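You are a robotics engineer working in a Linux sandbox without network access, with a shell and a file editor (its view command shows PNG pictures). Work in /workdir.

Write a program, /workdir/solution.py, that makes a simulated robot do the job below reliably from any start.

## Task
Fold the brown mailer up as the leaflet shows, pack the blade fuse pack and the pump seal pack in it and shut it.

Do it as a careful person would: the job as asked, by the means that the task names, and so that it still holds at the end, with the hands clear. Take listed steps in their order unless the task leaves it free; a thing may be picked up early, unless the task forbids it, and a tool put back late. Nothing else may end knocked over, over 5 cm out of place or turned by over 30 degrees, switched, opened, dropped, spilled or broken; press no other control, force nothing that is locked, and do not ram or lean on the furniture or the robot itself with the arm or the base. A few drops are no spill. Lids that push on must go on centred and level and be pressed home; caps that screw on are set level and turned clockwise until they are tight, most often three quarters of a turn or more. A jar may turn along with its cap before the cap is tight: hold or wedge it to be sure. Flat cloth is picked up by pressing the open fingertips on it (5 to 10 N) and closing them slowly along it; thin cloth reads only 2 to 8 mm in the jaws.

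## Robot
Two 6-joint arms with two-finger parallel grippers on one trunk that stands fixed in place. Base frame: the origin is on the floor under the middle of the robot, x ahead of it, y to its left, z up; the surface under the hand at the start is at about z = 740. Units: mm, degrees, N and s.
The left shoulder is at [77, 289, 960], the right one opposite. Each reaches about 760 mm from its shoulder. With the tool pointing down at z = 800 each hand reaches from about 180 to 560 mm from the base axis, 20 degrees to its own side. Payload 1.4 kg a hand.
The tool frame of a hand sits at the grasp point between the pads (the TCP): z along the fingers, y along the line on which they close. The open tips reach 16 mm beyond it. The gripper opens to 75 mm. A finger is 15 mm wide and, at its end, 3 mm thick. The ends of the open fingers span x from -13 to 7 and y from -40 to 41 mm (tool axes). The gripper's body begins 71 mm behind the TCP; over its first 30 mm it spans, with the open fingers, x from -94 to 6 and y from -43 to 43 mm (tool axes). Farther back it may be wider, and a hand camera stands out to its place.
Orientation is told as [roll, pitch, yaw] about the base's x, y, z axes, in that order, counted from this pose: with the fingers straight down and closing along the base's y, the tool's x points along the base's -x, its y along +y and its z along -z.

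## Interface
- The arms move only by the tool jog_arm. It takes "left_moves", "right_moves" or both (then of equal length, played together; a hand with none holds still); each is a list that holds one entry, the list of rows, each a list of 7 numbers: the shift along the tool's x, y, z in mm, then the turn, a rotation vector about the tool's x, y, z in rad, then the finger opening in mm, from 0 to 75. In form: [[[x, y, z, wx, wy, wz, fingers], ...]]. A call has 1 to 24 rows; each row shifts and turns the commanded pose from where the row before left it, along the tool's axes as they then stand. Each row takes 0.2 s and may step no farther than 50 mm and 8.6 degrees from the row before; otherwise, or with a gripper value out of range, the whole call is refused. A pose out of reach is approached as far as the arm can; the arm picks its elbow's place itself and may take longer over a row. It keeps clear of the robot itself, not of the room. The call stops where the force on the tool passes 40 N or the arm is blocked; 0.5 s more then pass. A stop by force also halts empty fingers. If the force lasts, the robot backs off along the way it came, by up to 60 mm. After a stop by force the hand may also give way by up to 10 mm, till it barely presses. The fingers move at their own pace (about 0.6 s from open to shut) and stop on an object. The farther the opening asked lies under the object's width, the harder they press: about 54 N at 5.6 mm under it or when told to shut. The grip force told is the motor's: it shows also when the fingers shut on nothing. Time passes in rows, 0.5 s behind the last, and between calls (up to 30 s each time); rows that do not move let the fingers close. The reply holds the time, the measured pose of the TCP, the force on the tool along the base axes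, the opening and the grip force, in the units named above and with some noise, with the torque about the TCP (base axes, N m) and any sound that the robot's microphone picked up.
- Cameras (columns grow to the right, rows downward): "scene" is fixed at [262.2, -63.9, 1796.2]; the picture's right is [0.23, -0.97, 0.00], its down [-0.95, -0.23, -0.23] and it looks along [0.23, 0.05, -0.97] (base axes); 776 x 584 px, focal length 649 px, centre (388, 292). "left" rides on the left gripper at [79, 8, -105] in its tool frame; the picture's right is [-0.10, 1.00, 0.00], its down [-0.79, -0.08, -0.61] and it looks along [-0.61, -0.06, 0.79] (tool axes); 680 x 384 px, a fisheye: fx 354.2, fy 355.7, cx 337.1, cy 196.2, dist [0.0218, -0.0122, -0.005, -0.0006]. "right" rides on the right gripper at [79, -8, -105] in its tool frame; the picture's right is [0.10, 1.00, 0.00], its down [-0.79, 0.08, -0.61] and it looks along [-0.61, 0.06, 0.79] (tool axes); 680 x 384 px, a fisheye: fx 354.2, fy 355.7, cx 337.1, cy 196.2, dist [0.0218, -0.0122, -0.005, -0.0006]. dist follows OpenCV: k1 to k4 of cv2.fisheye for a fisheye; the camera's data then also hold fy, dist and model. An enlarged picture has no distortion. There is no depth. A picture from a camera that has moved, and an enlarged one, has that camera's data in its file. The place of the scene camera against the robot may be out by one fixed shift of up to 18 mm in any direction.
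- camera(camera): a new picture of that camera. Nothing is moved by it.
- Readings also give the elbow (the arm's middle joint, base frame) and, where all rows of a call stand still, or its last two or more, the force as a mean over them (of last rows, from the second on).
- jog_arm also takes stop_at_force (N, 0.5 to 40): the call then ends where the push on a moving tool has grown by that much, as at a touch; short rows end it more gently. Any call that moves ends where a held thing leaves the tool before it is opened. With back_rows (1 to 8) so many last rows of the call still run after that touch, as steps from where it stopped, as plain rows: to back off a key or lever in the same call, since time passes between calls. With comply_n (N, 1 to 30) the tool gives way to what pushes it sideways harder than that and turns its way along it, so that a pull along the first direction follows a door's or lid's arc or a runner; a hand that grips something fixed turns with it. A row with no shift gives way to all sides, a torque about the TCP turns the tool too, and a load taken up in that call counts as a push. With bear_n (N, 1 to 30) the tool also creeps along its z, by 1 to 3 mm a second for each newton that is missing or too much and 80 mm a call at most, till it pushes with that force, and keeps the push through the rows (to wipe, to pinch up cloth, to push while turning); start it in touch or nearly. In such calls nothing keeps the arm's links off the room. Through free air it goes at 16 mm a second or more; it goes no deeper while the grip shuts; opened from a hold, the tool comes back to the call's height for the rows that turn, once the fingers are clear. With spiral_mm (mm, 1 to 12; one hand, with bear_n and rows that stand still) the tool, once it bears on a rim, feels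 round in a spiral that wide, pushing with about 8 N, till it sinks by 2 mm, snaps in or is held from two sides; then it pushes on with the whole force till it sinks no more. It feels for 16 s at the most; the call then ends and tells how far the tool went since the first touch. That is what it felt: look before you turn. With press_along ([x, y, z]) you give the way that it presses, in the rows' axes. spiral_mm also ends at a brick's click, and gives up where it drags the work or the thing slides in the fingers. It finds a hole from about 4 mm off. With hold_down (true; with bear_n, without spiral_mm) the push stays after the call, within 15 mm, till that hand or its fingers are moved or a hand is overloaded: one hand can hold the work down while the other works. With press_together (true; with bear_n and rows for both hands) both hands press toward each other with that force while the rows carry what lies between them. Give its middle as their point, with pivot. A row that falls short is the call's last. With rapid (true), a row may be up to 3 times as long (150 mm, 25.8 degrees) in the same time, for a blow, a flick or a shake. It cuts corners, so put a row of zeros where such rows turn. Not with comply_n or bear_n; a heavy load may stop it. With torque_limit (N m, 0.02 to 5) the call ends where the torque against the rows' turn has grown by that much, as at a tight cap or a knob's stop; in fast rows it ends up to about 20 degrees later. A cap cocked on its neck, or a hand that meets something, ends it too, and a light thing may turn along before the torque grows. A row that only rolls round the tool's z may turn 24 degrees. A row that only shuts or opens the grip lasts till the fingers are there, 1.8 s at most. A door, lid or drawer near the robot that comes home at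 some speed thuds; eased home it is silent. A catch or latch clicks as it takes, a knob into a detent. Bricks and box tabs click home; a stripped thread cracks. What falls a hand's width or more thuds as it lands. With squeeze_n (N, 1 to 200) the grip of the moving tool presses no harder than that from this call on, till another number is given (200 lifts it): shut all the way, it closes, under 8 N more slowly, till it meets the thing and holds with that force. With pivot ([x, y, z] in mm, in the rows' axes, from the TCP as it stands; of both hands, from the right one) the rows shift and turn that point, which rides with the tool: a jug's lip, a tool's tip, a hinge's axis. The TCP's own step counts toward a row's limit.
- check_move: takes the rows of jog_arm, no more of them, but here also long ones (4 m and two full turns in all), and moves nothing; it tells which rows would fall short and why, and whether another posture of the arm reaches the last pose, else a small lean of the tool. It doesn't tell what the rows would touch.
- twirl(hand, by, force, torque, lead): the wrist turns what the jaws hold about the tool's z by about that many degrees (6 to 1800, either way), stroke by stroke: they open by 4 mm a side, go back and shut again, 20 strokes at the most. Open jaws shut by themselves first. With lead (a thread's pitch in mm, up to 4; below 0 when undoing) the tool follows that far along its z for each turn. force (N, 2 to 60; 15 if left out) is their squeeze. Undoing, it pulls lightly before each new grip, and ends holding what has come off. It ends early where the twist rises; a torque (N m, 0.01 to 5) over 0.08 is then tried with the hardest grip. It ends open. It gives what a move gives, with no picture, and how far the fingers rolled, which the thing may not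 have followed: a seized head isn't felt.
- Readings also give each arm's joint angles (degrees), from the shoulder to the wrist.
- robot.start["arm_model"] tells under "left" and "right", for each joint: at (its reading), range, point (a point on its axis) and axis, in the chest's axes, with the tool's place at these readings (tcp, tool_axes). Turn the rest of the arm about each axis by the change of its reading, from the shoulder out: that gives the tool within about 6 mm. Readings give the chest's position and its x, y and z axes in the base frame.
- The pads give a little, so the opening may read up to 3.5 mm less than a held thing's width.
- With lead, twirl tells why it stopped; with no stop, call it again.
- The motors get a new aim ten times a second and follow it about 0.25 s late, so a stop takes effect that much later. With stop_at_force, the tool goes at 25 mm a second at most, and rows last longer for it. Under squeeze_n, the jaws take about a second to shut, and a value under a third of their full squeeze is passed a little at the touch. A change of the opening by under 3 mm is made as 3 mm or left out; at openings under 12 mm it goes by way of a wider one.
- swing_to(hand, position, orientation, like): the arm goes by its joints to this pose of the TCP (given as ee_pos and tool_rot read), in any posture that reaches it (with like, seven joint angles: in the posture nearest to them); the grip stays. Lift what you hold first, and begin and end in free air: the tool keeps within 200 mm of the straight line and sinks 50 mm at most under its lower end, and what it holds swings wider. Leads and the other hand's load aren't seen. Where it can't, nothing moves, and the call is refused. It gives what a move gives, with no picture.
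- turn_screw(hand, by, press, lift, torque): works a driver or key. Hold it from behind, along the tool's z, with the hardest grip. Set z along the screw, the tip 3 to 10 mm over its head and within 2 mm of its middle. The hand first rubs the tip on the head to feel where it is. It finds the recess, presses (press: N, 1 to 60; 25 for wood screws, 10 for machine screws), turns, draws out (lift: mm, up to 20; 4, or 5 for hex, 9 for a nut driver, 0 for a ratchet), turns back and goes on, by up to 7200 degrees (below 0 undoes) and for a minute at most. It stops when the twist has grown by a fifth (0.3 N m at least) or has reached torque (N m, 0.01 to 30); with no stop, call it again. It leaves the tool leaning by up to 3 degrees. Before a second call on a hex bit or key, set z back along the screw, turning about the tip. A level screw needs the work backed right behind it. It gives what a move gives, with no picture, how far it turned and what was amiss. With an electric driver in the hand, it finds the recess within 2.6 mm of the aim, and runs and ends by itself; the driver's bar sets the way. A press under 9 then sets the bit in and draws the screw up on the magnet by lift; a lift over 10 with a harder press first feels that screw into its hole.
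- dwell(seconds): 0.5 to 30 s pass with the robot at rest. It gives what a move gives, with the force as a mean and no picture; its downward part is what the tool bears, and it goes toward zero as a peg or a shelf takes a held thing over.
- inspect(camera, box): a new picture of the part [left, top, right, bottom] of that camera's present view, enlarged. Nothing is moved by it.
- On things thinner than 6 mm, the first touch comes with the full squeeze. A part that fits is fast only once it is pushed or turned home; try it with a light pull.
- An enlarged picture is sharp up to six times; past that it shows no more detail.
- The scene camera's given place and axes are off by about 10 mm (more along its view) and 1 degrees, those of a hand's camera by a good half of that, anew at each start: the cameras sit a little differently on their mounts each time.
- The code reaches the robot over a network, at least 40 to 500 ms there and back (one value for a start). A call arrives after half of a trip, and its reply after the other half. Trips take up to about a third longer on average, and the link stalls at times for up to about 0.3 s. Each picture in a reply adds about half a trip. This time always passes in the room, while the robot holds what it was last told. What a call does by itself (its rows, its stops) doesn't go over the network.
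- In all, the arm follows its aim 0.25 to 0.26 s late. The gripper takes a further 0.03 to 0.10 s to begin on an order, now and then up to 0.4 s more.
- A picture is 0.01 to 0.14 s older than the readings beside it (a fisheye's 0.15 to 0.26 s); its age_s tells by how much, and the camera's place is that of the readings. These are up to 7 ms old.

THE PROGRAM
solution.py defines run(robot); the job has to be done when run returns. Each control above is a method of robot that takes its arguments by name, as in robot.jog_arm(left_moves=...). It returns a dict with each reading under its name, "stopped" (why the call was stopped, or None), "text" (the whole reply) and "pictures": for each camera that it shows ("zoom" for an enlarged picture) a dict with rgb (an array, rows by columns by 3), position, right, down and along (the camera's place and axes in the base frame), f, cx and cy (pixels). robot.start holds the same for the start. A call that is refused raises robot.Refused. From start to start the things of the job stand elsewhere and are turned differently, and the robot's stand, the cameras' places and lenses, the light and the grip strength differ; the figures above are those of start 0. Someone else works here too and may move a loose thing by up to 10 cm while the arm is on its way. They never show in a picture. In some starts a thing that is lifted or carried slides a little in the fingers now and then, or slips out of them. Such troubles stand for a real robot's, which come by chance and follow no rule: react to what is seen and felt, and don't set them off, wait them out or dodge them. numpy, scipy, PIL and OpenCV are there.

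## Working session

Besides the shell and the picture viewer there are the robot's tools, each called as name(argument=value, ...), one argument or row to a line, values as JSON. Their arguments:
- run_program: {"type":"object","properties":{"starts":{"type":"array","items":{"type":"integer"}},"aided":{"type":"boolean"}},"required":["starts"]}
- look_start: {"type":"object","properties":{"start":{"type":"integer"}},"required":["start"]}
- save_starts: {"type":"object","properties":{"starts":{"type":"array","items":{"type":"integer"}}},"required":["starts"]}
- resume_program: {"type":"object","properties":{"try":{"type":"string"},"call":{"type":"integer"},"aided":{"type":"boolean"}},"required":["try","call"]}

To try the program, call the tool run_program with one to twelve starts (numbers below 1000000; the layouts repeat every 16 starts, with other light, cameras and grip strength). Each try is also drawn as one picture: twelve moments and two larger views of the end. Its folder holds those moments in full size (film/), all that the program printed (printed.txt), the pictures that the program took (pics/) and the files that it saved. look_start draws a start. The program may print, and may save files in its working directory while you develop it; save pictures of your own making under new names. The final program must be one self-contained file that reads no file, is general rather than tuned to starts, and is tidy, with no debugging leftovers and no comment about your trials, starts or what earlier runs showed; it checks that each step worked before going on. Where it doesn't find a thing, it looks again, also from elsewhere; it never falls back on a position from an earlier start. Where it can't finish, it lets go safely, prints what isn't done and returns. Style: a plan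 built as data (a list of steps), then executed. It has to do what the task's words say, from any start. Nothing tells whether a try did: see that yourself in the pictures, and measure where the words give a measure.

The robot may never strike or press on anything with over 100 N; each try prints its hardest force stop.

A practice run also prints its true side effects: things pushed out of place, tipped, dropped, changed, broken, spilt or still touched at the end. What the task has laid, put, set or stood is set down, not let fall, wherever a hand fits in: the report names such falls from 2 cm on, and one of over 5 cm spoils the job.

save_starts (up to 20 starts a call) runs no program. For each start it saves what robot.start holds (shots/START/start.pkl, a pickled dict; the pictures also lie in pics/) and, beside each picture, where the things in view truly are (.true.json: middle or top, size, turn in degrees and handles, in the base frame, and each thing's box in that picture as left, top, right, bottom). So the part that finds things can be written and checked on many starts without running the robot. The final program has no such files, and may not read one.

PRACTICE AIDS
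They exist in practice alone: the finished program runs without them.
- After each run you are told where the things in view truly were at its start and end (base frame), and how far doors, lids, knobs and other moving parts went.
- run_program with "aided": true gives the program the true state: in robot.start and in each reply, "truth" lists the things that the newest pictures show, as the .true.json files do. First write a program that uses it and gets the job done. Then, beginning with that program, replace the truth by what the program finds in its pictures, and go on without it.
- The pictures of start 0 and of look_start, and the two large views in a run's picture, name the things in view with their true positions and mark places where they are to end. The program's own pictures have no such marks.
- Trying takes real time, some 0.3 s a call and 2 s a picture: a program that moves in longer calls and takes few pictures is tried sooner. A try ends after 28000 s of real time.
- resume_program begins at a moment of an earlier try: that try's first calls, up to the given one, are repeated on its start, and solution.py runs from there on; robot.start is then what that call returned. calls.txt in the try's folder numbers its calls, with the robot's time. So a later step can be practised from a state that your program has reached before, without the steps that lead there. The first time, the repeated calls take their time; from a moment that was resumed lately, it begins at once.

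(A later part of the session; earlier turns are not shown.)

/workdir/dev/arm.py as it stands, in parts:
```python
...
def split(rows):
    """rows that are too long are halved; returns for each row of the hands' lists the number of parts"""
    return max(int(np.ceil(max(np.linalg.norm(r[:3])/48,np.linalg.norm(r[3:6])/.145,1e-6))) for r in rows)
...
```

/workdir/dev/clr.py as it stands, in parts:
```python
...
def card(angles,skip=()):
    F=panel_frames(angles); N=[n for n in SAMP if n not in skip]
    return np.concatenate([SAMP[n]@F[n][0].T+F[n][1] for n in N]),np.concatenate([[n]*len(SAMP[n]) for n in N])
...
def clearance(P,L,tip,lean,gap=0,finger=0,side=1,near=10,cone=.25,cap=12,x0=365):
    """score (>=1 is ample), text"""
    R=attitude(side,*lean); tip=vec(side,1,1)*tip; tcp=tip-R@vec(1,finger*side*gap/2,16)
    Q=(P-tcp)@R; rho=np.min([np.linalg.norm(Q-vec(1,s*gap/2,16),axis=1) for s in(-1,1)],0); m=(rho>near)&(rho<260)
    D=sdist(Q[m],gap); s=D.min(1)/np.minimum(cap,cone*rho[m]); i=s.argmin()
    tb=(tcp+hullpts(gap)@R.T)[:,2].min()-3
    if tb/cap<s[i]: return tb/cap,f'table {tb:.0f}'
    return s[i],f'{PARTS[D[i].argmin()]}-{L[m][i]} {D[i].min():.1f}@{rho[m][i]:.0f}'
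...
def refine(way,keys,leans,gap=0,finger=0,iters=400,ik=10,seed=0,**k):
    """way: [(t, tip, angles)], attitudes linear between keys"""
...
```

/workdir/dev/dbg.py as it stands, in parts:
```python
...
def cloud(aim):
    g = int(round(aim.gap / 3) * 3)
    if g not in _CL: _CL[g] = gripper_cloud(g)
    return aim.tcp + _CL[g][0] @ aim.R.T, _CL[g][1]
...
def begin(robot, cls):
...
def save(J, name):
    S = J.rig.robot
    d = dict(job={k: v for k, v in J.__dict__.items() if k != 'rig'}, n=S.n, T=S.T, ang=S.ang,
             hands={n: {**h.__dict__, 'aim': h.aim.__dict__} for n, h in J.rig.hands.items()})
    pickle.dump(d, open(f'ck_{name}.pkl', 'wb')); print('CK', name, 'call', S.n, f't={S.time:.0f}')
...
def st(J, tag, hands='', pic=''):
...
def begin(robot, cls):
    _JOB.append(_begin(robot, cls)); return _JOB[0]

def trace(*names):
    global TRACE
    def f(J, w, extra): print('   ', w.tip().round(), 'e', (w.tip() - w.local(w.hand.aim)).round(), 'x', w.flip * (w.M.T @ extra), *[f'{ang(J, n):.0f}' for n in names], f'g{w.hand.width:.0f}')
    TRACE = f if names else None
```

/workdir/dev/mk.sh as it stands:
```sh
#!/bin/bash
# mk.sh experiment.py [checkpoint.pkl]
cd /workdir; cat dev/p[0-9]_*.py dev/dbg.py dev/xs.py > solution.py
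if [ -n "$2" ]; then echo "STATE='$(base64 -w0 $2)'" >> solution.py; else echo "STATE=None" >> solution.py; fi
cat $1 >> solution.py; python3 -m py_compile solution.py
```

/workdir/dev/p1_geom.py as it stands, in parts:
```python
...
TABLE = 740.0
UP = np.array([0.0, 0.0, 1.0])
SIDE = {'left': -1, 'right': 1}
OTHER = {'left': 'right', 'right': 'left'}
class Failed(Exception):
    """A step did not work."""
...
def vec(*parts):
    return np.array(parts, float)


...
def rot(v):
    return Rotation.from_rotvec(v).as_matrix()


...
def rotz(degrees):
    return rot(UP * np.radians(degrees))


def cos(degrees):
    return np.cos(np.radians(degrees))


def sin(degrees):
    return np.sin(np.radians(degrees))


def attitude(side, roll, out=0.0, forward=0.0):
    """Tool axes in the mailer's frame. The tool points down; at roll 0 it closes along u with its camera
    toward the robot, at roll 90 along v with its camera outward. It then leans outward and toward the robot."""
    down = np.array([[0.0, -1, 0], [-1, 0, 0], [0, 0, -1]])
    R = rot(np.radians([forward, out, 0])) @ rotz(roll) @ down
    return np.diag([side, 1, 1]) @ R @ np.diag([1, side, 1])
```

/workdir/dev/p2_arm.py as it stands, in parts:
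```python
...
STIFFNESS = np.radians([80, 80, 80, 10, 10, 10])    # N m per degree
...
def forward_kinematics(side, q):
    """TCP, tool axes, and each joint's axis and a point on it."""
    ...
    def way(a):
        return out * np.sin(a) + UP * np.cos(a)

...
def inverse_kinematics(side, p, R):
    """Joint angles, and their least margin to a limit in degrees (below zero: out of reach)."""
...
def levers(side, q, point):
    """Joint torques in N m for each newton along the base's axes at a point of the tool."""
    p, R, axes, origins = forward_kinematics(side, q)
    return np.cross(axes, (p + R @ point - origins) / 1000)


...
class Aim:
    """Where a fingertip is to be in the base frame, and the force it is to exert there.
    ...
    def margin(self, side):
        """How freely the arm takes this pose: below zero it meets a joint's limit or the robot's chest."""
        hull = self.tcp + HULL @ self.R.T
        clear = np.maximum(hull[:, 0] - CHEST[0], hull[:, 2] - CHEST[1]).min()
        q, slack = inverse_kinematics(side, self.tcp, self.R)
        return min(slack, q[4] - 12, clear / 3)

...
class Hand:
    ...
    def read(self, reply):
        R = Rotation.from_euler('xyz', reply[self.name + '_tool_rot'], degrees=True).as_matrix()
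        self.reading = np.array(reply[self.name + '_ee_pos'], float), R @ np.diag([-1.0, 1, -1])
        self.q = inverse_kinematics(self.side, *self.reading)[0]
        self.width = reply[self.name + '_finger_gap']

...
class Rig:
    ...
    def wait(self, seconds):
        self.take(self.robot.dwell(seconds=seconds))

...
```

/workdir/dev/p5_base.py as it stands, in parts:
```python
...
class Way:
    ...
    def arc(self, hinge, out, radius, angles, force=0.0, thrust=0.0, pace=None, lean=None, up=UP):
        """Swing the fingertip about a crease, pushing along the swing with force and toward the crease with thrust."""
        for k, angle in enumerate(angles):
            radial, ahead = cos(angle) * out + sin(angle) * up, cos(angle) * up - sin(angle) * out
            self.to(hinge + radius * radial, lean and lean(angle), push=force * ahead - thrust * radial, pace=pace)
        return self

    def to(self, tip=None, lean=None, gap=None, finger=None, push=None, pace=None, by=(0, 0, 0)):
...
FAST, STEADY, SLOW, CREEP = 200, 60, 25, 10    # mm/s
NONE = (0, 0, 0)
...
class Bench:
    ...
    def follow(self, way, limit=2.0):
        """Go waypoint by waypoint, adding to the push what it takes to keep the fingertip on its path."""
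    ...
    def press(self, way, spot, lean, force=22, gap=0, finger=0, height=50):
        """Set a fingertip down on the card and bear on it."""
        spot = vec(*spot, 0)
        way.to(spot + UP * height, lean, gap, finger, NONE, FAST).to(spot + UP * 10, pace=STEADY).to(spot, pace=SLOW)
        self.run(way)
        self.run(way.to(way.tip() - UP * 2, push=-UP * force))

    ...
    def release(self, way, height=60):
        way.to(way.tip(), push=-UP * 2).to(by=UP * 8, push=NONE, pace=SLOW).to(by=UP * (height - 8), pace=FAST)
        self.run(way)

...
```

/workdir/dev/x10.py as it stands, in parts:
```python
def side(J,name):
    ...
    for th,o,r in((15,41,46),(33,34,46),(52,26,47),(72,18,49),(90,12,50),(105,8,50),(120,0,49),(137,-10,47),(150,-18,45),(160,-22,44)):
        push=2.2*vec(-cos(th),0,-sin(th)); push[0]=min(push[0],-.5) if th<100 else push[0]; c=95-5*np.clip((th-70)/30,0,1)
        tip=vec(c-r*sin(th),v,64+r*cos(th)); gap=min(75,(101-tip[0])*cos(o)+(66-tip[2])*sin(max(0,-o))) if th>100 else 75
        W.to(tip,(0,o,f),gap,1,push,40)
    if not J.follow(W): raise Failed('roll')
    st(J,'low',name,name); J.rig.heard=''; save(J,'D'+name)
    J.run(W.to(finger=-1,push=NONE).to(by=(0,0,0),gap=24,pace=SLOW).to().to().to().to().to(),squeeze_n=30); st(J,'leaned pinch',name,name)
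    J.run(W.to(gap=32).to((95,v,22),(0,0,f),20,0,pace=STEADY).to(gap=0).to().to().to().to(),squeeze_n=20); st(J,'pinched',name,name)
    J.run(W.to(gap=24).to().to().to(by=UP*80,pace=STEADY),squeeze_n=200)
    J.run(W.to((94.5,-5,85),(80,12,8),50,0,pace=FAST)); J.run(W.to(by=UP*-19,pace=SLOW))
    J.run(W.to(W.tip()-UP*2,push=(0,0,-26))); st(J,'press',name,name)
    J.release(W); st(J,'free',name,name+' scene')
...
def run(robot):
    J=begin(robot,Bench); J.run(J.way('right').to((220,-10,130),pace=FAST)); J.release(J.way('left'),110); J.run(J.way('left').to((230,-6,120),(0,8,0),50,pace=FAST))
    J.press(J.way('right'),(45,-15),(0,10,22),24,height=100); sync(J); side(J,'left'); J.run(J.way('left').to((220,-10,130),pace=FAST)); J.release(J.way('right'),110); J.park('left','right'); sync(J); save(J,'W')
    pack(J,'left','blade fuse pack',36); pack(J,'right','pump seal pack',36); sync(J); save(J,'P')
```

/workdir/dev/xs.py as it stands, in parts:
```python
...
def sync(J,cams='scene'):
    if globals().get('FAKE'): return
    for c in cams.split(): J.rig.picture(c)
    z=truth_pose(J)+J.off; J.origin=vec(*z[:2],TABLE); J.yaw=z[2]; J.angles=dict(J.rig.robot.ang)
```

resume_program(
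  try="045_start14",
  call=298,
  aided=true,
)

```text
start 14: the program crashed; ended at 706 s after 27 calls; force stops 0; side effects: spares box is still touched; picture: runs/047_start14/film.png
truly, at the start (base frame, mm): brown mailer middle [311.0, -129.0, 741.0], turned -95.0 degrees; blade fuse pack middle [353.0, 301.0, 749.0], turned 80.0 degrees; brown mailer inside top [315.0, -129.0, 743.0], turned -95.0 degrees; pump seal pack middle [346.0, -446.0, 749.0], turned -57.0 degrees; brown mailer right wall top middle [297.0, -293.0, 741.0], turned to 0.0 degrees (shut 90.0, open 0.0); brown mailer right outer wall middle [300.0, -258.0, 741.0], turned to -0.0 degrees (shut 90.0, open 0.0); brown mailer right inner wall middle [295.0, -327.0, 741.0], turned to 0.0 degrees (shut 90.0, open 0.0); brown mailer right front ear middle [215.0, -241.0, 741.0], turned to -0.0 degrees (shut 90.0, open 0.0); brown mailer right back ear middle [387.0, -255.0, 741.0], turned to 0.0 degrees (shut 90.0, open 0.0); brown mailer front wall middle [224.0, -121.0, 741.0], turned to 0.0 degrees (shut 90.0, open 0.0); brown mailer back wall middle [399.0, -136.0, 741.0], turned to -0.0 degrees (shut 90.0, open 0.0); brown mailer right lid wing middle [476.0, -253.0, 741.0], turned to 0.0 degrees (shut 90.0, open 0.0); brown mailer lid middle [485.0, -143.0, 741.0], turned to -0.0 degrees (shut 90.0, open 0.0); brown mailer left front ear middle [235.0, -2.0, 741.0], turned to -0.0 degrees (shut 90.0, open 0.0); brown mailer left outer wall middle [322.0, 1.0, 741.0], turned to -0.0 degrees (shut 90.0, open 0.0); brown mailer left back ear middle [407.0, -16.0, 741.0], turned to 0.0 degrees (shut 90.0, open 0.0)
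truly, at the end (base frame, mm): brown mailer middle [366.0, -49.0, 741.0], turned -93.0 degrees; blade fuse pack middle [353.0, 301.0, 749.0], turned 80.0 degrees; pump seal pack middle [346.0, -446.0, 749.0], turned -57.0 degrees; brown mailer front wall middle [309.0, -45.0, 773.0], turned to 88.0 degrees (shut 90.0, open 0.0); brown mailer right inner wall middle [361.0, -140.0, 774.0], turned to 89.4 degrees (shut 90.0, open 0.0); brown mailer right outer wall middle [360.0, -147.0, 773.0], turned to 89.5 degrees (shut 90.0, open 0.0); brown mailer left inner wall middle [378.0, 150.0, 742.0], turned to -0.0 degrees (shut 90.0, open 0.0); brown mailer right wall top middle [360.0, -144.0, 805.0], turned to 89.9 degrees (shut 90.0, open 0.0); brown mailer back wall middle [424.0, -52.0, 773.0], turned to 88.1 degrees (shut 90.0, open 0.0); brown mailer right back ear middle [393.0, -146.0, 772.0], turned to 89.5 degrees (shut 90.0, open 0.0); brown mailer left wall top middle [376.0, 116.0, 742.0], turned to -0.0 degrees (shut 90.0, open 0.0); brown mailer left front ear middle [339.0, 47.0, 773.0], turned to 91.8 degrees (shut 90.0, open 0.0); brown mailer lid middle [421.0, -52.0, 859.0], turned to 5.5 degrees (shut 90.0, open 0.0); brown mailer left outer wall middle [374.0, 81.0, 742.0], turned to 0.0 degrees (shut 90.0, open 0.0); brown mailer left back ear middle [405.0, 48.0, 772.0], turned to 81.8 degrees (shut 90.0, open 0.0); brown mailer right lid wing middle [414.0, -162.0, 860.0], turned to 1.4 degrees (shut 90.0, open 0.0)
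truly, parts that move: brown mailer right wall top turns from 90 (shut) to 0 (open) degrees: 0 at the start, 0 to 90 on the way, 89.9 at the end; brown mailer right outer wall turns from 90 (shut) to 0 (open) degrees: -0 at the start, -0 to 89.5 on the way, 89.5 at the end; brown mailer right inner wall turns from 90 (shut) to 0 (open) degrees: 0 at the start, 0 to 89.4 on the way, 89.4 at the end; brown mailer right front ear turns from 90 (shut) to 0 (open) degrees: -0 at the start, -0 to 89.5 on the way, 89.5 at the end; brown mailer right back ear turns from 90 (shut) to 0 (open) degrees: 0 at the start, 0 to 89.5 on the way, 89.5 at the end; brown mailer front wall turns from 90 (shut) to 0 (open) degrees: 0 at the start, 0 to 88 on the way, 88 at the end; brown mailer back wall turns from 90 (shut) to 0 (open) degrees: -0 at the start, -0 to 88.1 on the way, 88.1 at the end; brown mailer right lid wing turns from 90 (shut) to 0 (open) degrees: 0 at the start, 0 to 1.4 on the way, 1.4 at the end
  !! press:619 right chest -20 cmd wp0 cam
  >>#303 right hand out of reach, approached as far as the arm can: row 4 (row 4: the arm would meet the robot's body; short by 14.0 mm and 2.0 degrees)
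#313 first | F=88 B=88 lid=5 eFL=92 eBL=82 oR=90 tR=90 iR=89 | M 367 -33 -93 | l[212.5   1.6  13.9] e[-10.7   3.7  -0.4] f[-1.  -0.1  0.2] g50
#322 58 | eFR=90 eBR=90 | M 366 -49 -93 | l[148.9   2.   90.5] e[-3.7  2.   2.2] f[-0.2 -0.2 -0.5] g50
#325 rest |  | M 366 -49 -93 | l[231.2   1.5  35.1] e[ 0.1  1.5 -0.5] f[-0.7 -0.1 -1.5] g50
Traceback (most recent call last):
  File "solution.py", line 852, in run
    J.press(J.way('right'),(45,-15),(0,10,22),24,height=100); sync(J); side(J,'left'); J.run(J.way('left').to((220,-10,130),pace=FAST)); J.release(J.way('right'),110); J.park('left','right'); sync(J); save(J,'W')
                                                                       ~~~~^^^^^^^^^^
  File "solution.py", line 819, in side
    if ang(J,name+' outer')<3 and not globals().get('FAKE'): raise Failed('hook')
                                                             ^^^^^^^^^^^^^^^^^^^^
<run_path>.Failed: hook
```

```bash
cd /workdir; cat >> dev/clr.py <<'E'
exec(open('/workdir/dev/dbg.py').read().split('def check_aims')[0].split("def gripper_cloud")[1].join(['def gripper_cloud','']),globals())
from scipy.spatial import cKDTree
def mk(tip,lean,gap=0,finger=0,side=1,x=365,push=(0,0,0)):
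    M=rotz(-90); f=vec(side,1,1); return Aim(vec(x,0,TABLE)+M@(f*tip),M@attitude(side,*lean),gap,finger*side,M@(f*push))
def loaded(a,side=1):
    q=inverse_kinematics(side,a.tcp,a.R)[0]; p,R=forward_kinematics(side,q+levers(side,q,a.point)@a.push/STIFFNESS)[:2]; return Aim(p+R@vec(1,0,16),R,a.gap)
def reach2(tip,lean,gap=0,finger=0,push=(0,0,0),xs=(360,400)):
    return min(min(a.margin(1),loaded(a).margin(1)) for a in [mk(tip,lean,gap,finger,1,x,push) for x in xs])
E
cat > /tmp/h.py <<'E'
exec(open('/workdir/dev/clr.py').read())
v=-19;f=20;A=[]
for th,o,r in((52,26,47),(72,18,49),(90,12,50),(105,8,50),(120,0,49),(137,-10,47),(150,-18,45),(160,-22,44),(180,-22,44)):
    c=95-5*np.clip((th-70)/30,0,1); tip=vec(c-r*sin(th),v,64+r*cos(th)); gap=min(75,(101-tip[0])*cos(o)+(66-tip[2])*sin(max(0,-o))) if th>100 else 75
    A.append(mk(tip,(0,o,f),gap,1,-1,push=2.2*vec(-cos(th),0,-sin(th)))); print(th,round(gap),round(reach2(tip,(0,o,f),gap,1,2.2*vec(-cos(th),0,-sin(th)))))
A.append(mk((94.5,-5,66),(80,12,8),50,0,-1))
T=cKDTree(np.concatenate([cloud(a)[0] for a in A]))
ang={'front':88,'back':87,'lid':4,**{f'{n} {k} ear':90 for n in SIDE for k in('front','back')},'right outer':90,'right top':90,'right inner':90}
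P,L=card(ang); k=P[:,2]>3.5; P,L=P[k],L[k]; R=[]
import itertools
for u,vv,roll,o,fw,gap in itertools.product((25,35,45,55,65),(-15,0,15),(15,30,45,60,75,90,110),(5,12,19,26,33),(5,12,19),(0,)):
    tip=vec(u,vv,2.7); m=reach2(tip,(roll,o,fw),gap,0,(0,0,-24))
    if m<3: continue
    c=clearance(P,L,tip,(roll,o,fw),gap,0,cap=12,cone=.3)
    if c[0]<.6: continue
    a=mk(tip,(roll,o,fw),gap,0,1,push=(0,0,-24)); d=min(T.query(cloud(b)[0])[0].min() for b in (a,loaded(a)))
    R.append((min(m/6,c[0],d/22),u,vv,roll,o,fw,round(m),c[1],round(d)))
for r in sorted(R)[::-1][:15]: print(r)
E
python3 /tmp/h.py
```

```text
52 75 11
72 75 10
90 75 9
105 59 8
120 53 8
137 49 8
150 45 8
160 40 8
180 27 9
(np.float64(0.31452886243167116), 45, 0, 90, 26, 5, 22, 'body-right inner 7.5@92', 7)
(np.float64(0.293012462329351), 55, 0, 90, 19, 5, 24, 'finger-right top 7.2@78', 6)
(np.float64(0.0830533687145547), 25, 15, 90, 33, 12, 18, 'body-right inner 12.6@110', 2)
(np.float64(0.06463212578196809), 25, 0, 90, 33, 5, 20, 'body-front 7.9@97', 1)
(np.float64(0.05904552097406968), 35, 15, 90, 26, 12, 20, 'body-front 13.6@104', 1)
(np.float64(0.049790766965370326), 25, 15, 110, 19, 5, 24, 'body-lid 8.2@89', 1)
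(np.float64(0.0485084006626721), 45, 15, 90, 5, 12, 28, 'body-front 14.9@97', 1)
(np.float64(0.04816005623467844), 25, 0, 90, 19, 5, 25, 'body-front 8.5@89', 1)
(np.float64(0.04609186080070269), 25, 0, 90, 26, 5, 22, 'body-front 8.2@93', 1)
(np.float64(0.04355628040479873), 35, 0, 90, 26, 5, 22, 'body-front 8.2@93', 1)
(np.float64(0.04286320199103268), 25, 15, 90, 19, 12, 23, 'body-front 14.2@101', 1)
(np.float64(0.04230009570137824), 25, 0, 90, 12, 5, 27, 'body-front 9.1@87', 1)
(np.float64(0.041807765460053194), 55, 15, 90, 12, 12, 25, 'body-front 14.6@98', 1)
(np.float64(0.04174542243079033), 45, 15, 90, 19, 12, 22, 'body-front 14.2@101', 1)
(np.float64(0.041681507405600345), 65, 15, 90, 5, 12, 28, 'finger-right top 13.9@77', 1)
```

```bash
cd /workdir; python3 - <<'E'
s=open('dev/x10.py').read()
a=s.index("    for th,o,r in("); b=s.index("    J.run(W.to(gap=24)")
s=s[:a]+'''    def roll(rows,held=True):
        for th,o,r in rows:
            push=2.2*vec(-cos(th),0,-sin(th)); push[0]=min(push[0],-.5); c=95-5*np.clip((th-70)/30,0,1)
            tip=vec(c-r*sin(th),v,64+r*cos(th)); gap=min(75,(100-tip[0])*cos(o)+(66-tip[2])*sin(max(0,-o))+max(0,(130-th)/4)) if th>100 else 75
            W.to(tip,(0,o,f),gap,1,push if held else (0,0,-2),40)
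    roll(((15,41,46),(33,34,46),(52,26,47),(72,18,49),(90,12,49),(105,8,49),(120,4,48),(135,2,47)))
    if not J.follow(W): raise Failed('roll')
    st(J,'135',name,name); save(J,'D'+name); J.run(W.to(W.tip(),push=(0,0,-2)))
    H=J.way(OTHER[name]); J.run(H.to(H.tip(),push=-UP*2).to(by=(3,0,8),push=NONE,pace=SLOW).to(by=(35,-8,65),pace=FAST).to((200,-10,130))); st(J,'alone',name,name)
    roll(((145,-10,46),(153,-18,45),(160,-22,44)),False); J.run(W)
    st(J,'low',name,name); J.rig.heard=''
    J.run(W.to(finger=-1).to(gap=24,pace=SLOW).to().to().to().to().to(),squeeze_n=30); st(J,'leaned pinch',name,name)
    J.run(W.to(gap=32).to((95,v,22),(0,0,f),20,0,NONE,STEADY).to(gap=0).to().to().to().to(),squeeze_n=20); st(J,'pinched',name,name)
    J.origin=J.origin+W.M@(W.flip*vec(W.tip()[0]-95.2,0,0)); W=J.way(name)
'''+s[b:]
s=s.replace("J.press(J.way('right'),(45,-15),(0,10,22),24,height=100)","J.press(J.way('right'),(25,8),(90,35,9),24,gap=32,height=100)").replace(" J.run(J.way('left').to((220,-10,130),pace=FAST)); J.release(J.way('right'),110); J.park"," J.park")
open('dev/x10.py','w').write(s)
E
dev/mk.sh dev/x10.py runs/045_start14/ck_S.pkl && python3 dev/fake.py 14 | grep  '!!'
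```

```text
  !! side:831 hands 11  wp0 R finger L finger
  !! side:831 hands 10  wp0 R finger L finger
```

resume_program(
  try="045_start14",
  call=298,
  aided=true,
)

```text
start 14: the program ran to its end; ended at 812 s after 90 calls; force stops 0; side effects: none; picture: runs/048_start14/film.png
truly, at the start (base frame, mm): brown mailer middle [311.0, -129.0, 741.0], turned -95.0 degrees; blade fuse pack middle [353.0, 301.0, 749.0], turned 80.0 degrees; brown mailer inside top [315.0, -129.0, 743.0], turned -95.0 degrees; pump seal pack middle [346.0, -446.0, 749.0], turned -57.0 degrees; brown mailer right wall top middle [297.0, -293.0, 741.0], turned to 0.0 degrees (shut 90.0, open 0.0); brown mailer right outer wall middle [300.0, -258.0, 741.0], turned to -0.0 degrees (shut 90.0, open 0.0); brown mailer right inner wall middle [295.0, -327.0, 741.0], turned to 0.0 degrees (shut 90.0, open 0.0); brown mailer right front ear middle [215.0, -241.0, 741.0], turned to -0.0 degrees (shut 90.0, open 0.0); brown mailer right back ear middle [387.0, -255.0, 741.0], turned to 0.0 degrees (shut 90.0, open 0.0); brown mailer front wall middle [224.0, -121.0, 741.0], turned to 0.0 degrees (shut 90.0, open 0.0); brown mailer back wall middle [399.0, -136.0, 741.0], turned to -0.0 degrees (shut 90.0, open 0.0); brown mailer right lid wing middle [476.0, -253.0, 741.0], turned to 0.0 degrees (shut 90.0, open 0.0); brown mailer lid middle [485.0, -143.0, 741.0], turned to -0.0 degrees (shut 90.0, open 0.0); brown mailer left front ear middle [235.0, -2.0, 741.0], turned to -0.0 degrees (shut 90.0, open 0.0); brown mailer left outer wall middle [322.0, 1.0, 741.0], turned to -0.0 degrees (shut 90.0, open 0.0); brown mailer left back ear middle [407.0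, -16.0, 741.0], turned to 0.0 degrees (shut 90.0, open 0.0)
truly, at the end (base frame, mm): brown mailer middle [397.0, -22.0, 741.0], turned -97.0 degrees; blade fuse pack middle [396.0, 26.0, 752.0], turned -2.0 degrees; brown mailer inside top [401.0, -22.0, 743.0], turned -97.0 degrees; pump seal pack middle [384.0, -61.0, 752.0], turned -6.0 degrees; brown mailer right lid wing middle [434.0, -137.0, 859.0], turned to 1.3 degrees (shut 90.0, open 0.0); brown mailer right wall top middle [386.0, -116.0, 805.0], turned to 89.9 degrees (shut 90.0, open 0.0); brown mailer right outer wall middle [386.0, -119.0, 773.0], turned to 89.6 degrees (shut 90.0, open 0.0); brown mailer right inner wall middle [386.0, -112.0, 774.0], turned to 89.5 degrees (shut 90.0, open 0.0); brown mailer left lid wing middle [459.0, 82.0, 859.0], turned to 0.1 degrees (shut 90.0, open 0.0); brown mailer left wall top middle [408.0, 73.0, 804.0], turned to 93.8 degrees (shut 90.0, open 0.0); brown mailer left outer wall middle [408.0, 76.0, 773.0], turned to 89.6 degrees (shut 90.0, open 0.0); brown mailer left inner wall middle [407.0, 69.0, 773.0], turned to 85.5 degrees (shut 90.0, open 0.0); brown mailer tuck flap middle [437.0, -26.0, 941.0], turned to -0.3 degrees (shut 90.0, open 0.0); brown mailer left back ear middle [439.0, 69.0, 772.0], turned to 89.5 degrees (shut 90.0, open 0.0); brown mailer lid middle [447.0, -27.0, 859.0], turned to 7.1 degrees (shut 90.0, open 0.0); brown mailer front wall middle [341.0, -15.0, 773.0], turned to 89.8 degrees (shut 90.0, open 0.0)
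truly, parts that move: brown mailer right wall top turns from 90 (shut) to 0 (open) degrees: 0 at the start, 0 to 90 on the way, 89.9 at the end; brown mailer right outer wall turns from 90 (shut) to 0 (open) degrees: -0 at the start, -0 to 89.6 on the way, 89.6 at the end; brown mailer right inner wall turns from 90 (shut) to 0 (open) degrees: 0 at the start, 0 to 89.5 on the way, 89.5 at the end; brown mailer right front ear turns from 90 (shut) to 0 (open) degrees: -0 at the start, -0 to 89.5 on the way, 89.5 at the end; brown mailer right back ear turns from 90 (shut) to 0 (open) degrees: 0 at the start, 0 to 89.5 on the way, 89.5 at the end; brown mailer front wall turns from 90 (shut) to 0 (open) degrees: 0 at the start, 0 to 89.8 on the way, 89.8 at the end; brown mailer back wall turns from 90 (shut) to 0 (open) degrees: -0 at the start, -0 to 89.8 on the way, 89.8 at the end; brown mailer right lid wing turns from 90 (shut) to 0 (open) degrees: 0 at the start, 0 to 1.4 on the way, 1.3 at the end
#312 first | F=88 B=88 lid=2 eFL=92 eBL=82 oL=3 tL=2 iL=2 oR=90 tR=90 iR=89 | M 372 -18 -94 | l[227.5  -4.9  12.6] e[ 1.1 -0.3 -1.7] f[-3.1  0.1 -0.4] g50
#321 58 | eBL=85 oL=51 tL=9 iL=8 eFR=90 | M 372 -18 -94 | l[158.7  -2.   95.5] e[ 1.   1.4 -0. ] f[-1.7 -0.1 -1.1] g50
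#324 rest | oL=23 tL=1 iL=1 eBR=90 | M 372 -18 -94 | l[241.3  -1.9  36.8] e[ 1.4  1.5 -1.5] f[-0.8 -0.4 -1.2] g50
#330 up | eBL=89 oL=87 tL=5 iL=4 | M 372 -18 -94 | l[101.7 -20.8 111.9] e[-0.4 -1.8  0.6] f[-2.   0.6 -0.8] g75
  !! side:831 hands 13  wp0 R finger L finger
#339 135 | oL=90 tL=99 iL=38 | M 372 -18 -94 | l[ 56.1 -19.3  31.5] e[-0.7 -0.3  0.7] f[-0.5  0.7 -3.7] g43
CK Dleft call 339 t=725
#342 alone | lid=4 | M 372 -18 -94 | l[ 56.2 -19.3  30.7] e[ 0.1 -0.  -0.7] f[ 0.2 -0.  -2.1] g43
#344 low | iL=62 | M 372 -23 -93 | l[ 67.3 -18.7  20.1] e[-7.6  0.3 -2.5] f[0.8 0.2 0.9] g40
  >>#345 stopped in row 7 (left hand): the held thing left the tool; the commanded pose is now the measured one
#347 leaned pinch | tL=69 iL=107 | M 375 -22 -92 | l[103.9 -20.   33.7] e[-7.7  1.6 -3.5] f[ 0.5 -0.6  1.7] g24
#349 pinched | eFL=90 tL=73 | M 374 -18 -94 | l[ 94.7 -17.9  24.5] e[-0.3  1.1  2.5] f[-0.   0.1 -0.7] g9
  >>#352 heard: click, click
#354 press | B=89 tL=95 iL=86 | M 380 -19 -98 tilt1 | l[ 96.9 -13.9  65.1] e[ 1.7 -7.3 -4. ] f[ -0.1  -0.  -23.4] g49
#357 free |  | M 379 -19 -97 | l[ 92.5  -5.8 131.7] e[-4.4  8.   6.6] f[ 0.  -0.2 -2.6] g50
CK W call 359 t=760
{'centre': [353.0, 301.0, 749.0], 'size': [80.0, 48.0, 18.0], 'yaw': 80.0}
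[10, 30]
#365 grip |  | M 379 -19 -97 | l[313.5 -68.4   3.9] e[0.4 1.4 0.9] f[-0.3 -0.5  1.2] g48
#368 over |  | M 389 -38 -100 | l[36.6  0.3 37.3] e[ 0.6 -5.7 -2.7] f[-0.1  1.2 -0.6] g47
#370 down |  | M 389 -32 -103 | l[34.8  6.2  8.6] e[-1.2 -1.8  2.6] f[-0.1  1.  -2.1] g47
#372 left |  | M 388 -27 -105 | l[ 29.9  -9.2 114.6] e[-6.1  7.8  8.6] f[ 0.3 -0.2 -1.9] g59
{'centre': [346.0, -446.0, 749.0], 'size': [70.0, 52.0, 19.0], 'yaw': -57.0}
[-38, 22]
#379 grip |  | M 388 -27 -105 | r[430.1  19.6   2.6] e[ 2.2 -5.8 -0.4] f[-0.7  0.3  1.8] g52
#382 over | F=90 lid=7 | M 400 -16 -98 | r[43.6  0.3 27. ] e[  7.6  -5.7 -13. ] f[ 0.6 -1.4  7.1] g51
#384 down |  | M 400 -17 -98 | r[38.   7.   5.2] e[ 2.  -1.  -0.8] f[-0.1  0.   0.6] g51
#386 left |  | M 397 -22 -97 | r[ 31.  -13.1 102.8] e[-5.   3.9 -3.2] f[ 1.4 -1.4  3.6] g63
CK P call 388 t=811
```

```bash
cd /workdir
python3 - <<'E'
s=open('dev/p1_geom.py').read()
s=s.replace('''def attitude(side, roll, out=0.0, forward=0.0):''','''def attitude(side, roll, out=0.0, forward=0.0, over=0.0):''')
s=s.replace('''It then leans outward and toward the robot."""''','''It then leans outward and toward the robot,
    and last is turned over toward the robot about u."""''')
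s=s.replace("R = rot(np.radians([forward, out, 0])) @ rotz(roll) @ down","R = rot(np.radians([over, 0, 0])) @ rot(np.radians([forward, out, 0])) @ rotz(roll) @ down")
open('dev/p1_geom.py','w').write(s)
E
cat > /tmp/t.py <<'E'
exec(open('/workdir/dev/clr.py').read())
BOX={'front':90,'back':90,**{f'{n} {k}':90 for n in SIDE for k in('front ear','back ear','outer','top','inner')}}
for out in (0,15,30,45,60):
  for u in (20,55):
    r=[]
    for t in (0,30,60,80,100,110,120):
        tip=vec(u,56.5-14*sin(t),174+14*cos(t)); r.append(round(reach2(tip,(90,out,0,t),3)))
    print('tuck',out,u,r)
# fork over the corner
def fork(phi,tau,lb=22,lf=40):
    e=vec(-cos(phi),sin(phi)); n=vec(sin(phi),cos(phi)); c=vec(56.5,64.4)+109.6*e
    d=vec(-cos(phi-tau),sin(phi-tau)); m=vec(sin(phi-tau),cos(phi-tau))
    b=c-lb*e+1.35*n; f=c+lf*d+1.35*m; ch=f-b
    return b,f,np.linalg.norm(ch),np.degrees(np.arctan2(-ch[1],-ch[0]))
for phi,tau in ((90,60),(70,60),(60,60),(50,60),(60,110),(50,110),(30,110),(18,108),(10,100)):
    b,f,g,t=fork(phi,tau); print(phi,tau,b,f,round(g),round(t),[round(reach2(vec(20,*f),(90,o,0,t),g,1)) for o in (0,15,30,45)])
E
python3 /tmp/t.py
```

```text
tuck 0 20 [-18, 33, 34, 14, -25, -44, -54]
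tuck 0 55 [-14, 44, 34, 14, -30, -49, -59]
tuck 15 20 [-1, 51, 37, 13, -27, -43, -53]
tuck 15 55 [7, 51, 37, 13, -33, -48, -58]
tuck 30 20 [17, 48, 33, 12, -30, -44, -53]
tuck 30 55 [23, 48, 27, 7, -37, -50, -59]
tuck 45 20 [35, 47, 26, 4, -32, -44, -51]
tuck 45 55 [37, 47, 21, 0, -39, -50, -58]
tuck 60 20 [24, 34, 24, 0, -29, -39, -46]
tuck 60 55 [21, 30, 20, -3, -35, -45, -52]
90 60 [ 57.8 152. ] [ 22.5 195.2] 56 -51 [-77, -65, -50, -32]
70 60 [ 27.8 147.2] [-20.1 175.7] 56 -31 [-38, -25, -17, 12]
60 60 [ 13.9 140.9] [-38.3 160.7] 56 -21 [-23, -5, 15, 30]
50 60 [  1.2 132.4] [-53.6 142.7] 56 -11 [0, 18, 34, 35]
60 110 [ 13.9 140.9] [-25.  129.5] 41 16 [35, 36, 36, 36]
50 110 [  1.2 132.4] [-35.1 114.4] 41 26 [30, 30, 27, 26]
30 110 [-18.7 109.4] [-46.7  80. ] 41 46 [14, 18, 15, 13]
18 108 [-26.4  92.8] [-49.1  58.3] 41 57 [5, 5, 4, 0]
10 100 [-29.5  80.9] [-52.8  43.4] 44 58 [-2, -1, -2, -3]
```

```bash
cd /workdir; cat > /tmp/t.py <<'E'
exec(open('/workdir/dev/clr.py').read())
for t in (80,100,110):
  for out in (0,30,60,75):
    for u in (-30,20):
        tip=vec(u,77-14*sin(t),172+14*cos(t)); a=mk(tip,(90,out,0,t),3); q,m=inverse_kinematics(1,a.tcp,a.R); print(t,out,u,q,round(m),round(a.margin(1)), round(reach2(tip,(90,out,0,t),3)))
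E
python3 /tmp/t.py
```

```text
80 0 -30 [ 63.3  39.2 113.9 -41.8 151.6 -71. ] 26 23 21
80 0 20 [ 59.8  33.5 126.4 -50.6 148.4 -73.4] 30 23 21
80 30 -30 [ 55.5  31.1 137.3 -68.9 114.8 -80.9] 19 19 19
80 30 20 [ 50.1  27.  147.2 -75.  109.5 -81.9] 13 13 13
80 60 -30 [ 39.1  31.8 144.3 -80.8  68.8 -83.3] 7 7 7
80 60 20 [ 31.1  29.4 151.2 -84.9  60.8 -84.1] 3 3 2
80 75 -30 [ 30.7  35.5 140.4 -82.3  45.6 -82.9] 6 6 5
80 75 20 [ 22.5  33.6 145.9 -85.2  37.4 -83.7] 3 3 2
100 0 -30 [  63.3   62.1  108.8 -102.4  151.6 -109. ] -14 -14 -15
100 0 20 [  59.8   58.4  121.3 -109.   148.4 -106.6] -21 -21 -22
100 30 -30 [  55.5   53.7  132.9 -106.1  114.8  -99.1] -18 -18 -19
100 30 20 [  50.1   53.1  142.2 -114.5  109.5  -98.1] -26 -26 -27
100 60 -30 [  39.1   49.4  140.9 -105.6   68.8  -96.7] -18 -18 -18
100 60 20 [  31.1   49.5  147.4 -112.6   60.8  -95.9] -25 -25 -26
100 75 -30 [ 30.7  47.4 138.1 -99.1  45.6 -97.1] -11 -11 -12
100 75 20 [  22.5   47.   143.3 -104.5   37.4  -96.3] -17 -17 -17
110 0 -30 [  62.2   73.7   98.6 -120.2  146.2 -123. ] -32 -32 -33
110 0 20 [  58.7   70.2  111.8 -127.   143.4 -119.3] -39 -39 -40
110 30 -30 [  54.3   64.5  126.1 -119.2  111.7 -107.4] -31 -31 -32
110 30 20 [  48.8   64.5  135.1 -127.6  106.4 -105.6] -40 -40 -40
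110 60 -30 [  38.3   57.7  136.4 -114.8   67.1 -103.3] -27 -27 -28
110 60 20 [  30.4   58.4  142.5 -122.3   59.4 -101.6] -34 -34 -35
110 75 -30 [  30.3   53.2  135.1 -105.6   44.7 -104.2] -18 -18 -18
110 75 20 [  22.2   53.4  140.  -112.    36.6 -102.5] -24 -24 -25
```

```bash
cd /workdir; cat > /tmp/t.py <<'E'
exec(open('/workdir/dev/clr.py').read())
BOX={'front':90,'back':90,**{f'{n} {k}':90 for n in SIDE for k in('front ear','back ear','outer','top','inner')}}
hinge=vec(86.8,56.5,116); way=[]
for a in (-12,0,30,60,90,120,140,160):
    tip=hinge+37*vec(cos(a-6),-sin(a-6),0); way.append((a,tip,{**BOX,'right wing':max(a,0),'left wing':92}))
for init in ([(0,50,-15),(60,55,20),(100,20,55)],[(90,50,-15),(90,55,20),(90,20,55)],[(-40,40,-15),(0,55,20),(20,20,55)]):
    refine(way,(0,80,160),init,iters=500,ik=14,cap=16,cone=.35)
E
time python3 /tmp/t.py
```

```text
(0, 80, 160) [[93, 48, -18], [77, 73, -10], [134, 50, 47]] 1.012
-12 [122.   67.9 116. ] [ 93.  48. -18.] 0.76 finger-right wing 10.2@39 ik8
0 [123.6  60.4 116. ] [ 93.  48. -18.] 0.24 finger-right wing 3.0@36 ik10
30 [120.6  41.5 116. ] [ 87.   57.4 -15. ] 0.56 finger-right wing 3.6@18 ik19
60 [108.5  26.6 116. ] [ 81.   66.8 -12. ] 0.75 finger-right wing 3.2@12 ik10
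90 [ 90.7  19.7 116. ] [84.1 70.1 -2.9] 0.62 finger-right wing 2.5@12 ik9
120 [ 71.8  22.7 116. ] [105.5  61.5  18.5] 0.59 finger-right wing 2.4@12 ik29
140 [ 61.1  29.9 116. ] [119.8  55.8  32.8] 1.02 finger-right wing 3.8@11 ik20
160 [ 53.5  40.3 116. ] [134.  50.  47.] 1.17 finger-right wing 5.3@13 ik17
(0, 80, 160) [[94, 52, -18], [49, 75, 14], [103, 49, 51]] 0.974
-12 [122.   67.9 116. ] [ 94.  52. -18.] 0.74 finger-right wing 10.1@39 ik8
0 [123.6  60.4 116. ] [ 94.  52. -18.] 0.23 finger-right wing 2.9@36 ik10
30 [120.6  41.5 116. ] [77.1 60.6 -6. ] 0.60 finger-right wing 3.8@18 ik17
60 [108.5  26.6 116. ] [60.2 69.2  6. ] 0.77 finger-right wing 3.3@12 ik11
90 [ 90.7  19.7 116. ] [55.8 71.8 18.6] 0.80 finger-right wing 3.5@12 ik15
120 [ 71.8  22.7 116. ] [76.  62.  32.5] 0.65 finger-right wing 2.6@12 ik22
140 [ 61.1  29.9 116. ] [89.5 55.5 41.8] 0.79 finger-right wing 3.2@12 ik19
160 [ 53.5  40.3 116. ] [103.  49.  51.] 1.18 finger-right wing 6.0@15 ik19
(0, 80, 160) [[-81, 47, -20], [-70, 68, -1], [-47, 38, 60]] 0.734
-12 [122.   67.9 116. ] [-81.  47. -20.] 0.86 finger-right wing 10.8@36 ik7
0 [123.6  60.4 116. ] [-81.  47. -20.] 0.29 finger-right wing 1.1@11 ik9
30 [120.6  41.5 116. ] [-76.9  54.9 -12.9] 0.69 finger-right wing 2.8@12 ik23
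60 [108.5  26.6 116. ] [-72.8  62.8  -5.8] 1.07 finger-right wing 4.3@12 ik15
90 [ 90.7  19.7 116. ] [-67.1  64.2   6.6] 0.99 finger-right wing 3.7@11 ik15
120 [ 71.8  22.7 116. ] [-58.5  53.   29.5] 1.06 finger-right wing 3.9@11 ik27
140 [ 61.1  29.9 116. ] [-52.8  45.5  44.8] 0.92 finger-right wing 4.1@13 ik21
160 [ 53.5  40.3 116. ] [-47.  38.  60.] 0.79 finger-right wing 3.6@13 ik14
real	0m20.534s
user	0m20.597s
sys	0m0.055s
```

```bash
cd /workdir; cat > /tmp/t2.py <<'E'
exec(open('/workdir/dev/clr.py').read())
import itertools
BOX={'front':90,'back':90,**{f'{n} {k}':90 for n in SIDE for k in('front ear','back ear','outer','top','inner')}}
C=[card({**BOX,**x}) for x in ({'lid':10},{'right wing':88},{'right wing':88,'lid':45,'tuck':60},{'right wing':90,'lid':72,'tuck':105},{'right wing':90,'lid':90,'tuck':90})]
P=np.concatenate([c[0] for c in C]); L=np.concatenate([c[1] for c in C]); k=(P[:,0]>30)&(P[:,2]>60)&~np.isin(L,['right top','right outer','right inner','right front ear','right back ear']); P,L=P[k],L[k]; R=[]
for v,roll,o,fw in itertools.product((-25,-10),(-30,-15,0,15,30,45,60,90),(25,35,45,55),(0,10,20,30)):
    tip=vec(96,v,66); m=reach2(tip,(roll,o,fw),0,0,(0,0,-18))
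    if m<4: continue
    c=clearance(P,L,tip,(roll,o,fw),0,0,cap=14,cone=.45,near=3)
    R.append((round(min(m/8,c[0]),2),v,roll,o,fw,round(m),c[1]))
for r in sorted(R)[::-1][:20]: print(r)
E
python3 /tmp/t2.py
```

```text
(np.float64(0.88), -25, -30, 55, 10, 10, 'finger-right wing 4.1@10')
(np.float64(0.78), -10, -30, 55, 10, 15, 'body-right wing 10.9@93')
(np.float64(0.77), -10, -30, 55, 20, 7, 'finger-right wing 3.6@10')
(np.float64(0.63), -10, 60, 55, 20, 5, 'finger-right wing 3.6@13')
(np.float64(0.58), -10, 90, 55, 10, 18, 'finger-right wing 8.1@32')
(np.float64(0.56), -25, -30, 55, 0, 18, 'body-right wing 7.9@99')
(np.float64(0.55), -10, -15, 55, 20, 4, 'body-right wing 10.3@106')
(np.float64(0.53), -25, -30, 45, 10, 8, 'body-right wing 7.4@106')
(np.float64(0.52), -10, 90, 55, 20, 11, 'finger-right wing 7.1@30')
(np.float64(0.51), -10, -30, 45, 20, 4, 'body-right wing 10.2@103')
(np.float64(0.49), -25, 60, 55, 10, 11, 'body-right wing 6.8@113')
(np.float64(0.48), -25, 90, 55, 0, 22, 'finger-right wing 2.2@10')
(np.float64(0.47), -10, 90, 55, 0, 25, 'body-right wing 6.6@104')
(np.float64(0.45), -10, 90, 55, 30, 5, 'finger-right wing 2.1@10')
(np.float64(0.43), -25, 90, 55, 10, 13, 'finger-right wing 2.0@10')
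(np.float64(0.42), -25, 90, 55, 20, 6, 'finger-right wing 2.0@10')
(np.float64(0.42), -25, -15, 55, 10, 8, 'body-right wing 5.9@108')
(np.float64(0.32), -25, 60, 45, 10, 11, 'finger-lid 4.4@76')
(np.float64(0.22), -25, 90, 45, 0, 22, 'finger-right wing 3.1@31')
(np.float64(0.21), -10, 90, 45, 10, 18, 'finger-right wing 3.0@32')
```

```bash
cd /workdir; cat > dev/x11.py <<'E'
def hold(J,name,force=22):
    H=J.way(name); spot=vec(100,-18,70)
    J.run(H.to((190,-25,120),(90,50,8),56,0,NONE,FAST).to(spot+(0,0,14),pace=STEADY).to().to())
    J.run(H.to(spot-(0,0,4),pace=CREEP)); st(J,'touch',name); J.run(H.to(H.tip()-UP*2,push=-UP*force)); st(J,'hold',name,name)
def unhold(J,name):
    H=J.way(name); J.run(H.to(H.tip(),push=-UP*2).to(by=(3,0,8),push=NONE,pace=SLOW).to((190,-25,120),pace=FAST))
def wing(J,name,top=160,hold=20):
    W=J.way(name); hinge=vec(86.8,56.5,116); out=vec(1,0,0); fw=vec(0,-1,0)
    lean=lambda a:[np.interp(a+6,(0,80,160),c) for c in np.array(((93,48,-18),(77,68,-8),(120,50,45))).T]
    J.run(W.to((200,60,150),lean(-6),0,0,NONE,FAST).to((160,80,128)).to((122,80,116),pace=STEADY))
    for a in np.linspace(0,top,10): W.arc(hinge,out,37,[a-6],2.4*min(1,a/25),0.2,40,lean,fw)
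    trace(f'{name} wing','lid','back'); J.follow(W.to()); trace(); st(J,'wing top',name,name); J.rig.wait(hold)
    for a in (135,110,85): W.arc(hinge,out,37,[a-6],max(0,(a-90)/40),0,40,lean,fw)
    J.run(W.to(by=(30,-10,10),pace=FAST).to((190,-20,150))); st(J,'free','',name+' scene')
def tuck(J,name,top=86,hold=20):
    W=J.way(name); u=10; c=vec(u,58,174)
    J.run(W.to((120,30,270),(90,35,0,0),70,0,NONE,FAST).to((u,56,250),(90,30,0,0)).to(c+(0,0,14),pace=STEADY).to().to())
    J.run(W.to(gap=0).to().to().to().to(),squeeze_n=8); st(J,'gripped',name,name)
    for t in np.linspace(0,top,8)[1:]:
        c=vec(u,58+16*min(1,t/50),173); W.to(c+14*vec(0,-sin(t),cos(t)),(90,30-20*t/top,0,t),pace=40)
    J.run(W); st(J,'rolled',name,name); J.rig.wait(hold)
    J.run(W.to(c+(0,-14,0)+16*vec(0,-sin(65),cos(65)),(90,15,0,65)).to(gap=30).to().to().to(by=(0,-60,35),pace=STEADY).to(by=(30,0,30),pace=FAST),squeeze_n=200); st(J,'free',name,name+' scene')
def run(robot):
    J=begin(robot,Bench); sync(J); hold(J,'right'); sync(J); wing(J,'left'); unhold(J,'right'); sync(J); hold(J,'left'); sync(J); wing(J,'right'); sync(J); save(J,'G'); tuck(J,'right'); sync(J); save(J,'T')
E
dev/mk.sh dev/x11.py runs/048_start14/ck_P.pkl && python3 dev/fake.py 14 | grep  '!!'
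```

```text
  !! wing:816 left ik -23  wp1 q=[   9.3   76.2   13.8  111.5   42.2 -100.4]
  !! wing:818 left ik -2  wp0 q=[ 13.7  61.4  45.1  90.3  40.8 -94.1]
  !! wing:816 right ik 3  wp0 q=[  -5.7   39.2   77.9   85.    42.5 -101.4]
```

```bash
cd /workdir; cat > /tmp/t.py <<'E'
exec(open('/workdir/dev/clr.py').read())
BOX={'front':90,'back':90,**{f'{n} {k}':90 for n in SIDE for k in('front ear','back ear','outer','top','inner')}}
hinge=vec(86.8,56.5,116)
def r3(tip,l): return reach2(tip,l,xs=(350,420))
for L in (((90,62,5),(80,68,0),(115,50,45)),((70,62,8),(70,65,10),(105,50,48)),((90,58,8),(85,62,10),(110,48,45))):
  print(L)
  for a in (-25,0,30,60,90,120,140,160):
    tip=hinge+37*vec(cos(a-6),-sin(a-6),0); l=[np.interp(a,(0,80,160),c) for c in np.array(L).T]; P,N=card({**BOX,'right wing':max(a,0)}); k=P[:,2]>3
    print('  ',a,round(r3(tip,l)),clearance(P[k],N[k],tip,l,cap=16,cone=.35)[1])
E
python3 /tmp/t.py
```

```text
((90, 62, 5), (80, 68, 0), (115, 50, 45))
   -25 18 finger-right wing 2.5@43
   0 17 finger-right wing -4.0@19
   30 15 finger-right wing 0.2@12
   60 13 finger-right wing 1.5@12
   90 16 finger-right wing 1.8@12
   120 25 finger-right wing 1.8@12
   140 19 finger-right wing 4.8@15
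   160 17 finger-right wing 5.0@13
((70, 62, 8), (70, 65, 10), (105, 50, 48))
   -25 18 finger-right wing 5.5@43
   0 18 finger-right wing -2.8@11
   30 17 finger-right wing 4.4@36
   60 17 finger-right wing 1.9@12
   90 22 finger-right wing 1.4@12
   120 21 finger-right wing 1.7@12
   140 18 finger-right wing 3.5@12
   160 17 finger-right wing 6.1@15
((90, 58, 8), (85, 62, 10), (110, 48, 45))
   -25 23 finger-right wing -0.2@43
   0 22 finger-right wing -3.3@15
   30 21 finger-right wing -1.1@12
   60 21 finger-right wing -0.4@12
   90 26 finger-right wing 1.0@12
   120 22 finger-right wing 1.7@12
   140 19 finger-right wing 3.4@11
   160 18 finger-right wing 5.1@13
```

```bash
cd /workdir; sed -i 's/((93,48,-18),(77,68,-8),(120,50,45))/((70,62,8),(70,65,10),(105,50,48))/; s/W.to((200,60,150),lean(-6),0,0,NONE,FAST).to((160,80,128)).to((122,80,116),pace=STEADY)/W.to((200,40,150),lean(-6),0,0,NONE,FAST).to((175,86,135)).to((122,86,116),pace=STEADY)/' dev/x11.py; dev/mk.sh dev/x11.py runs/048_start14/ck_P.pkl && python3 dev/fake.py 14 | grep  '!!'
```

```text
(no output)
```

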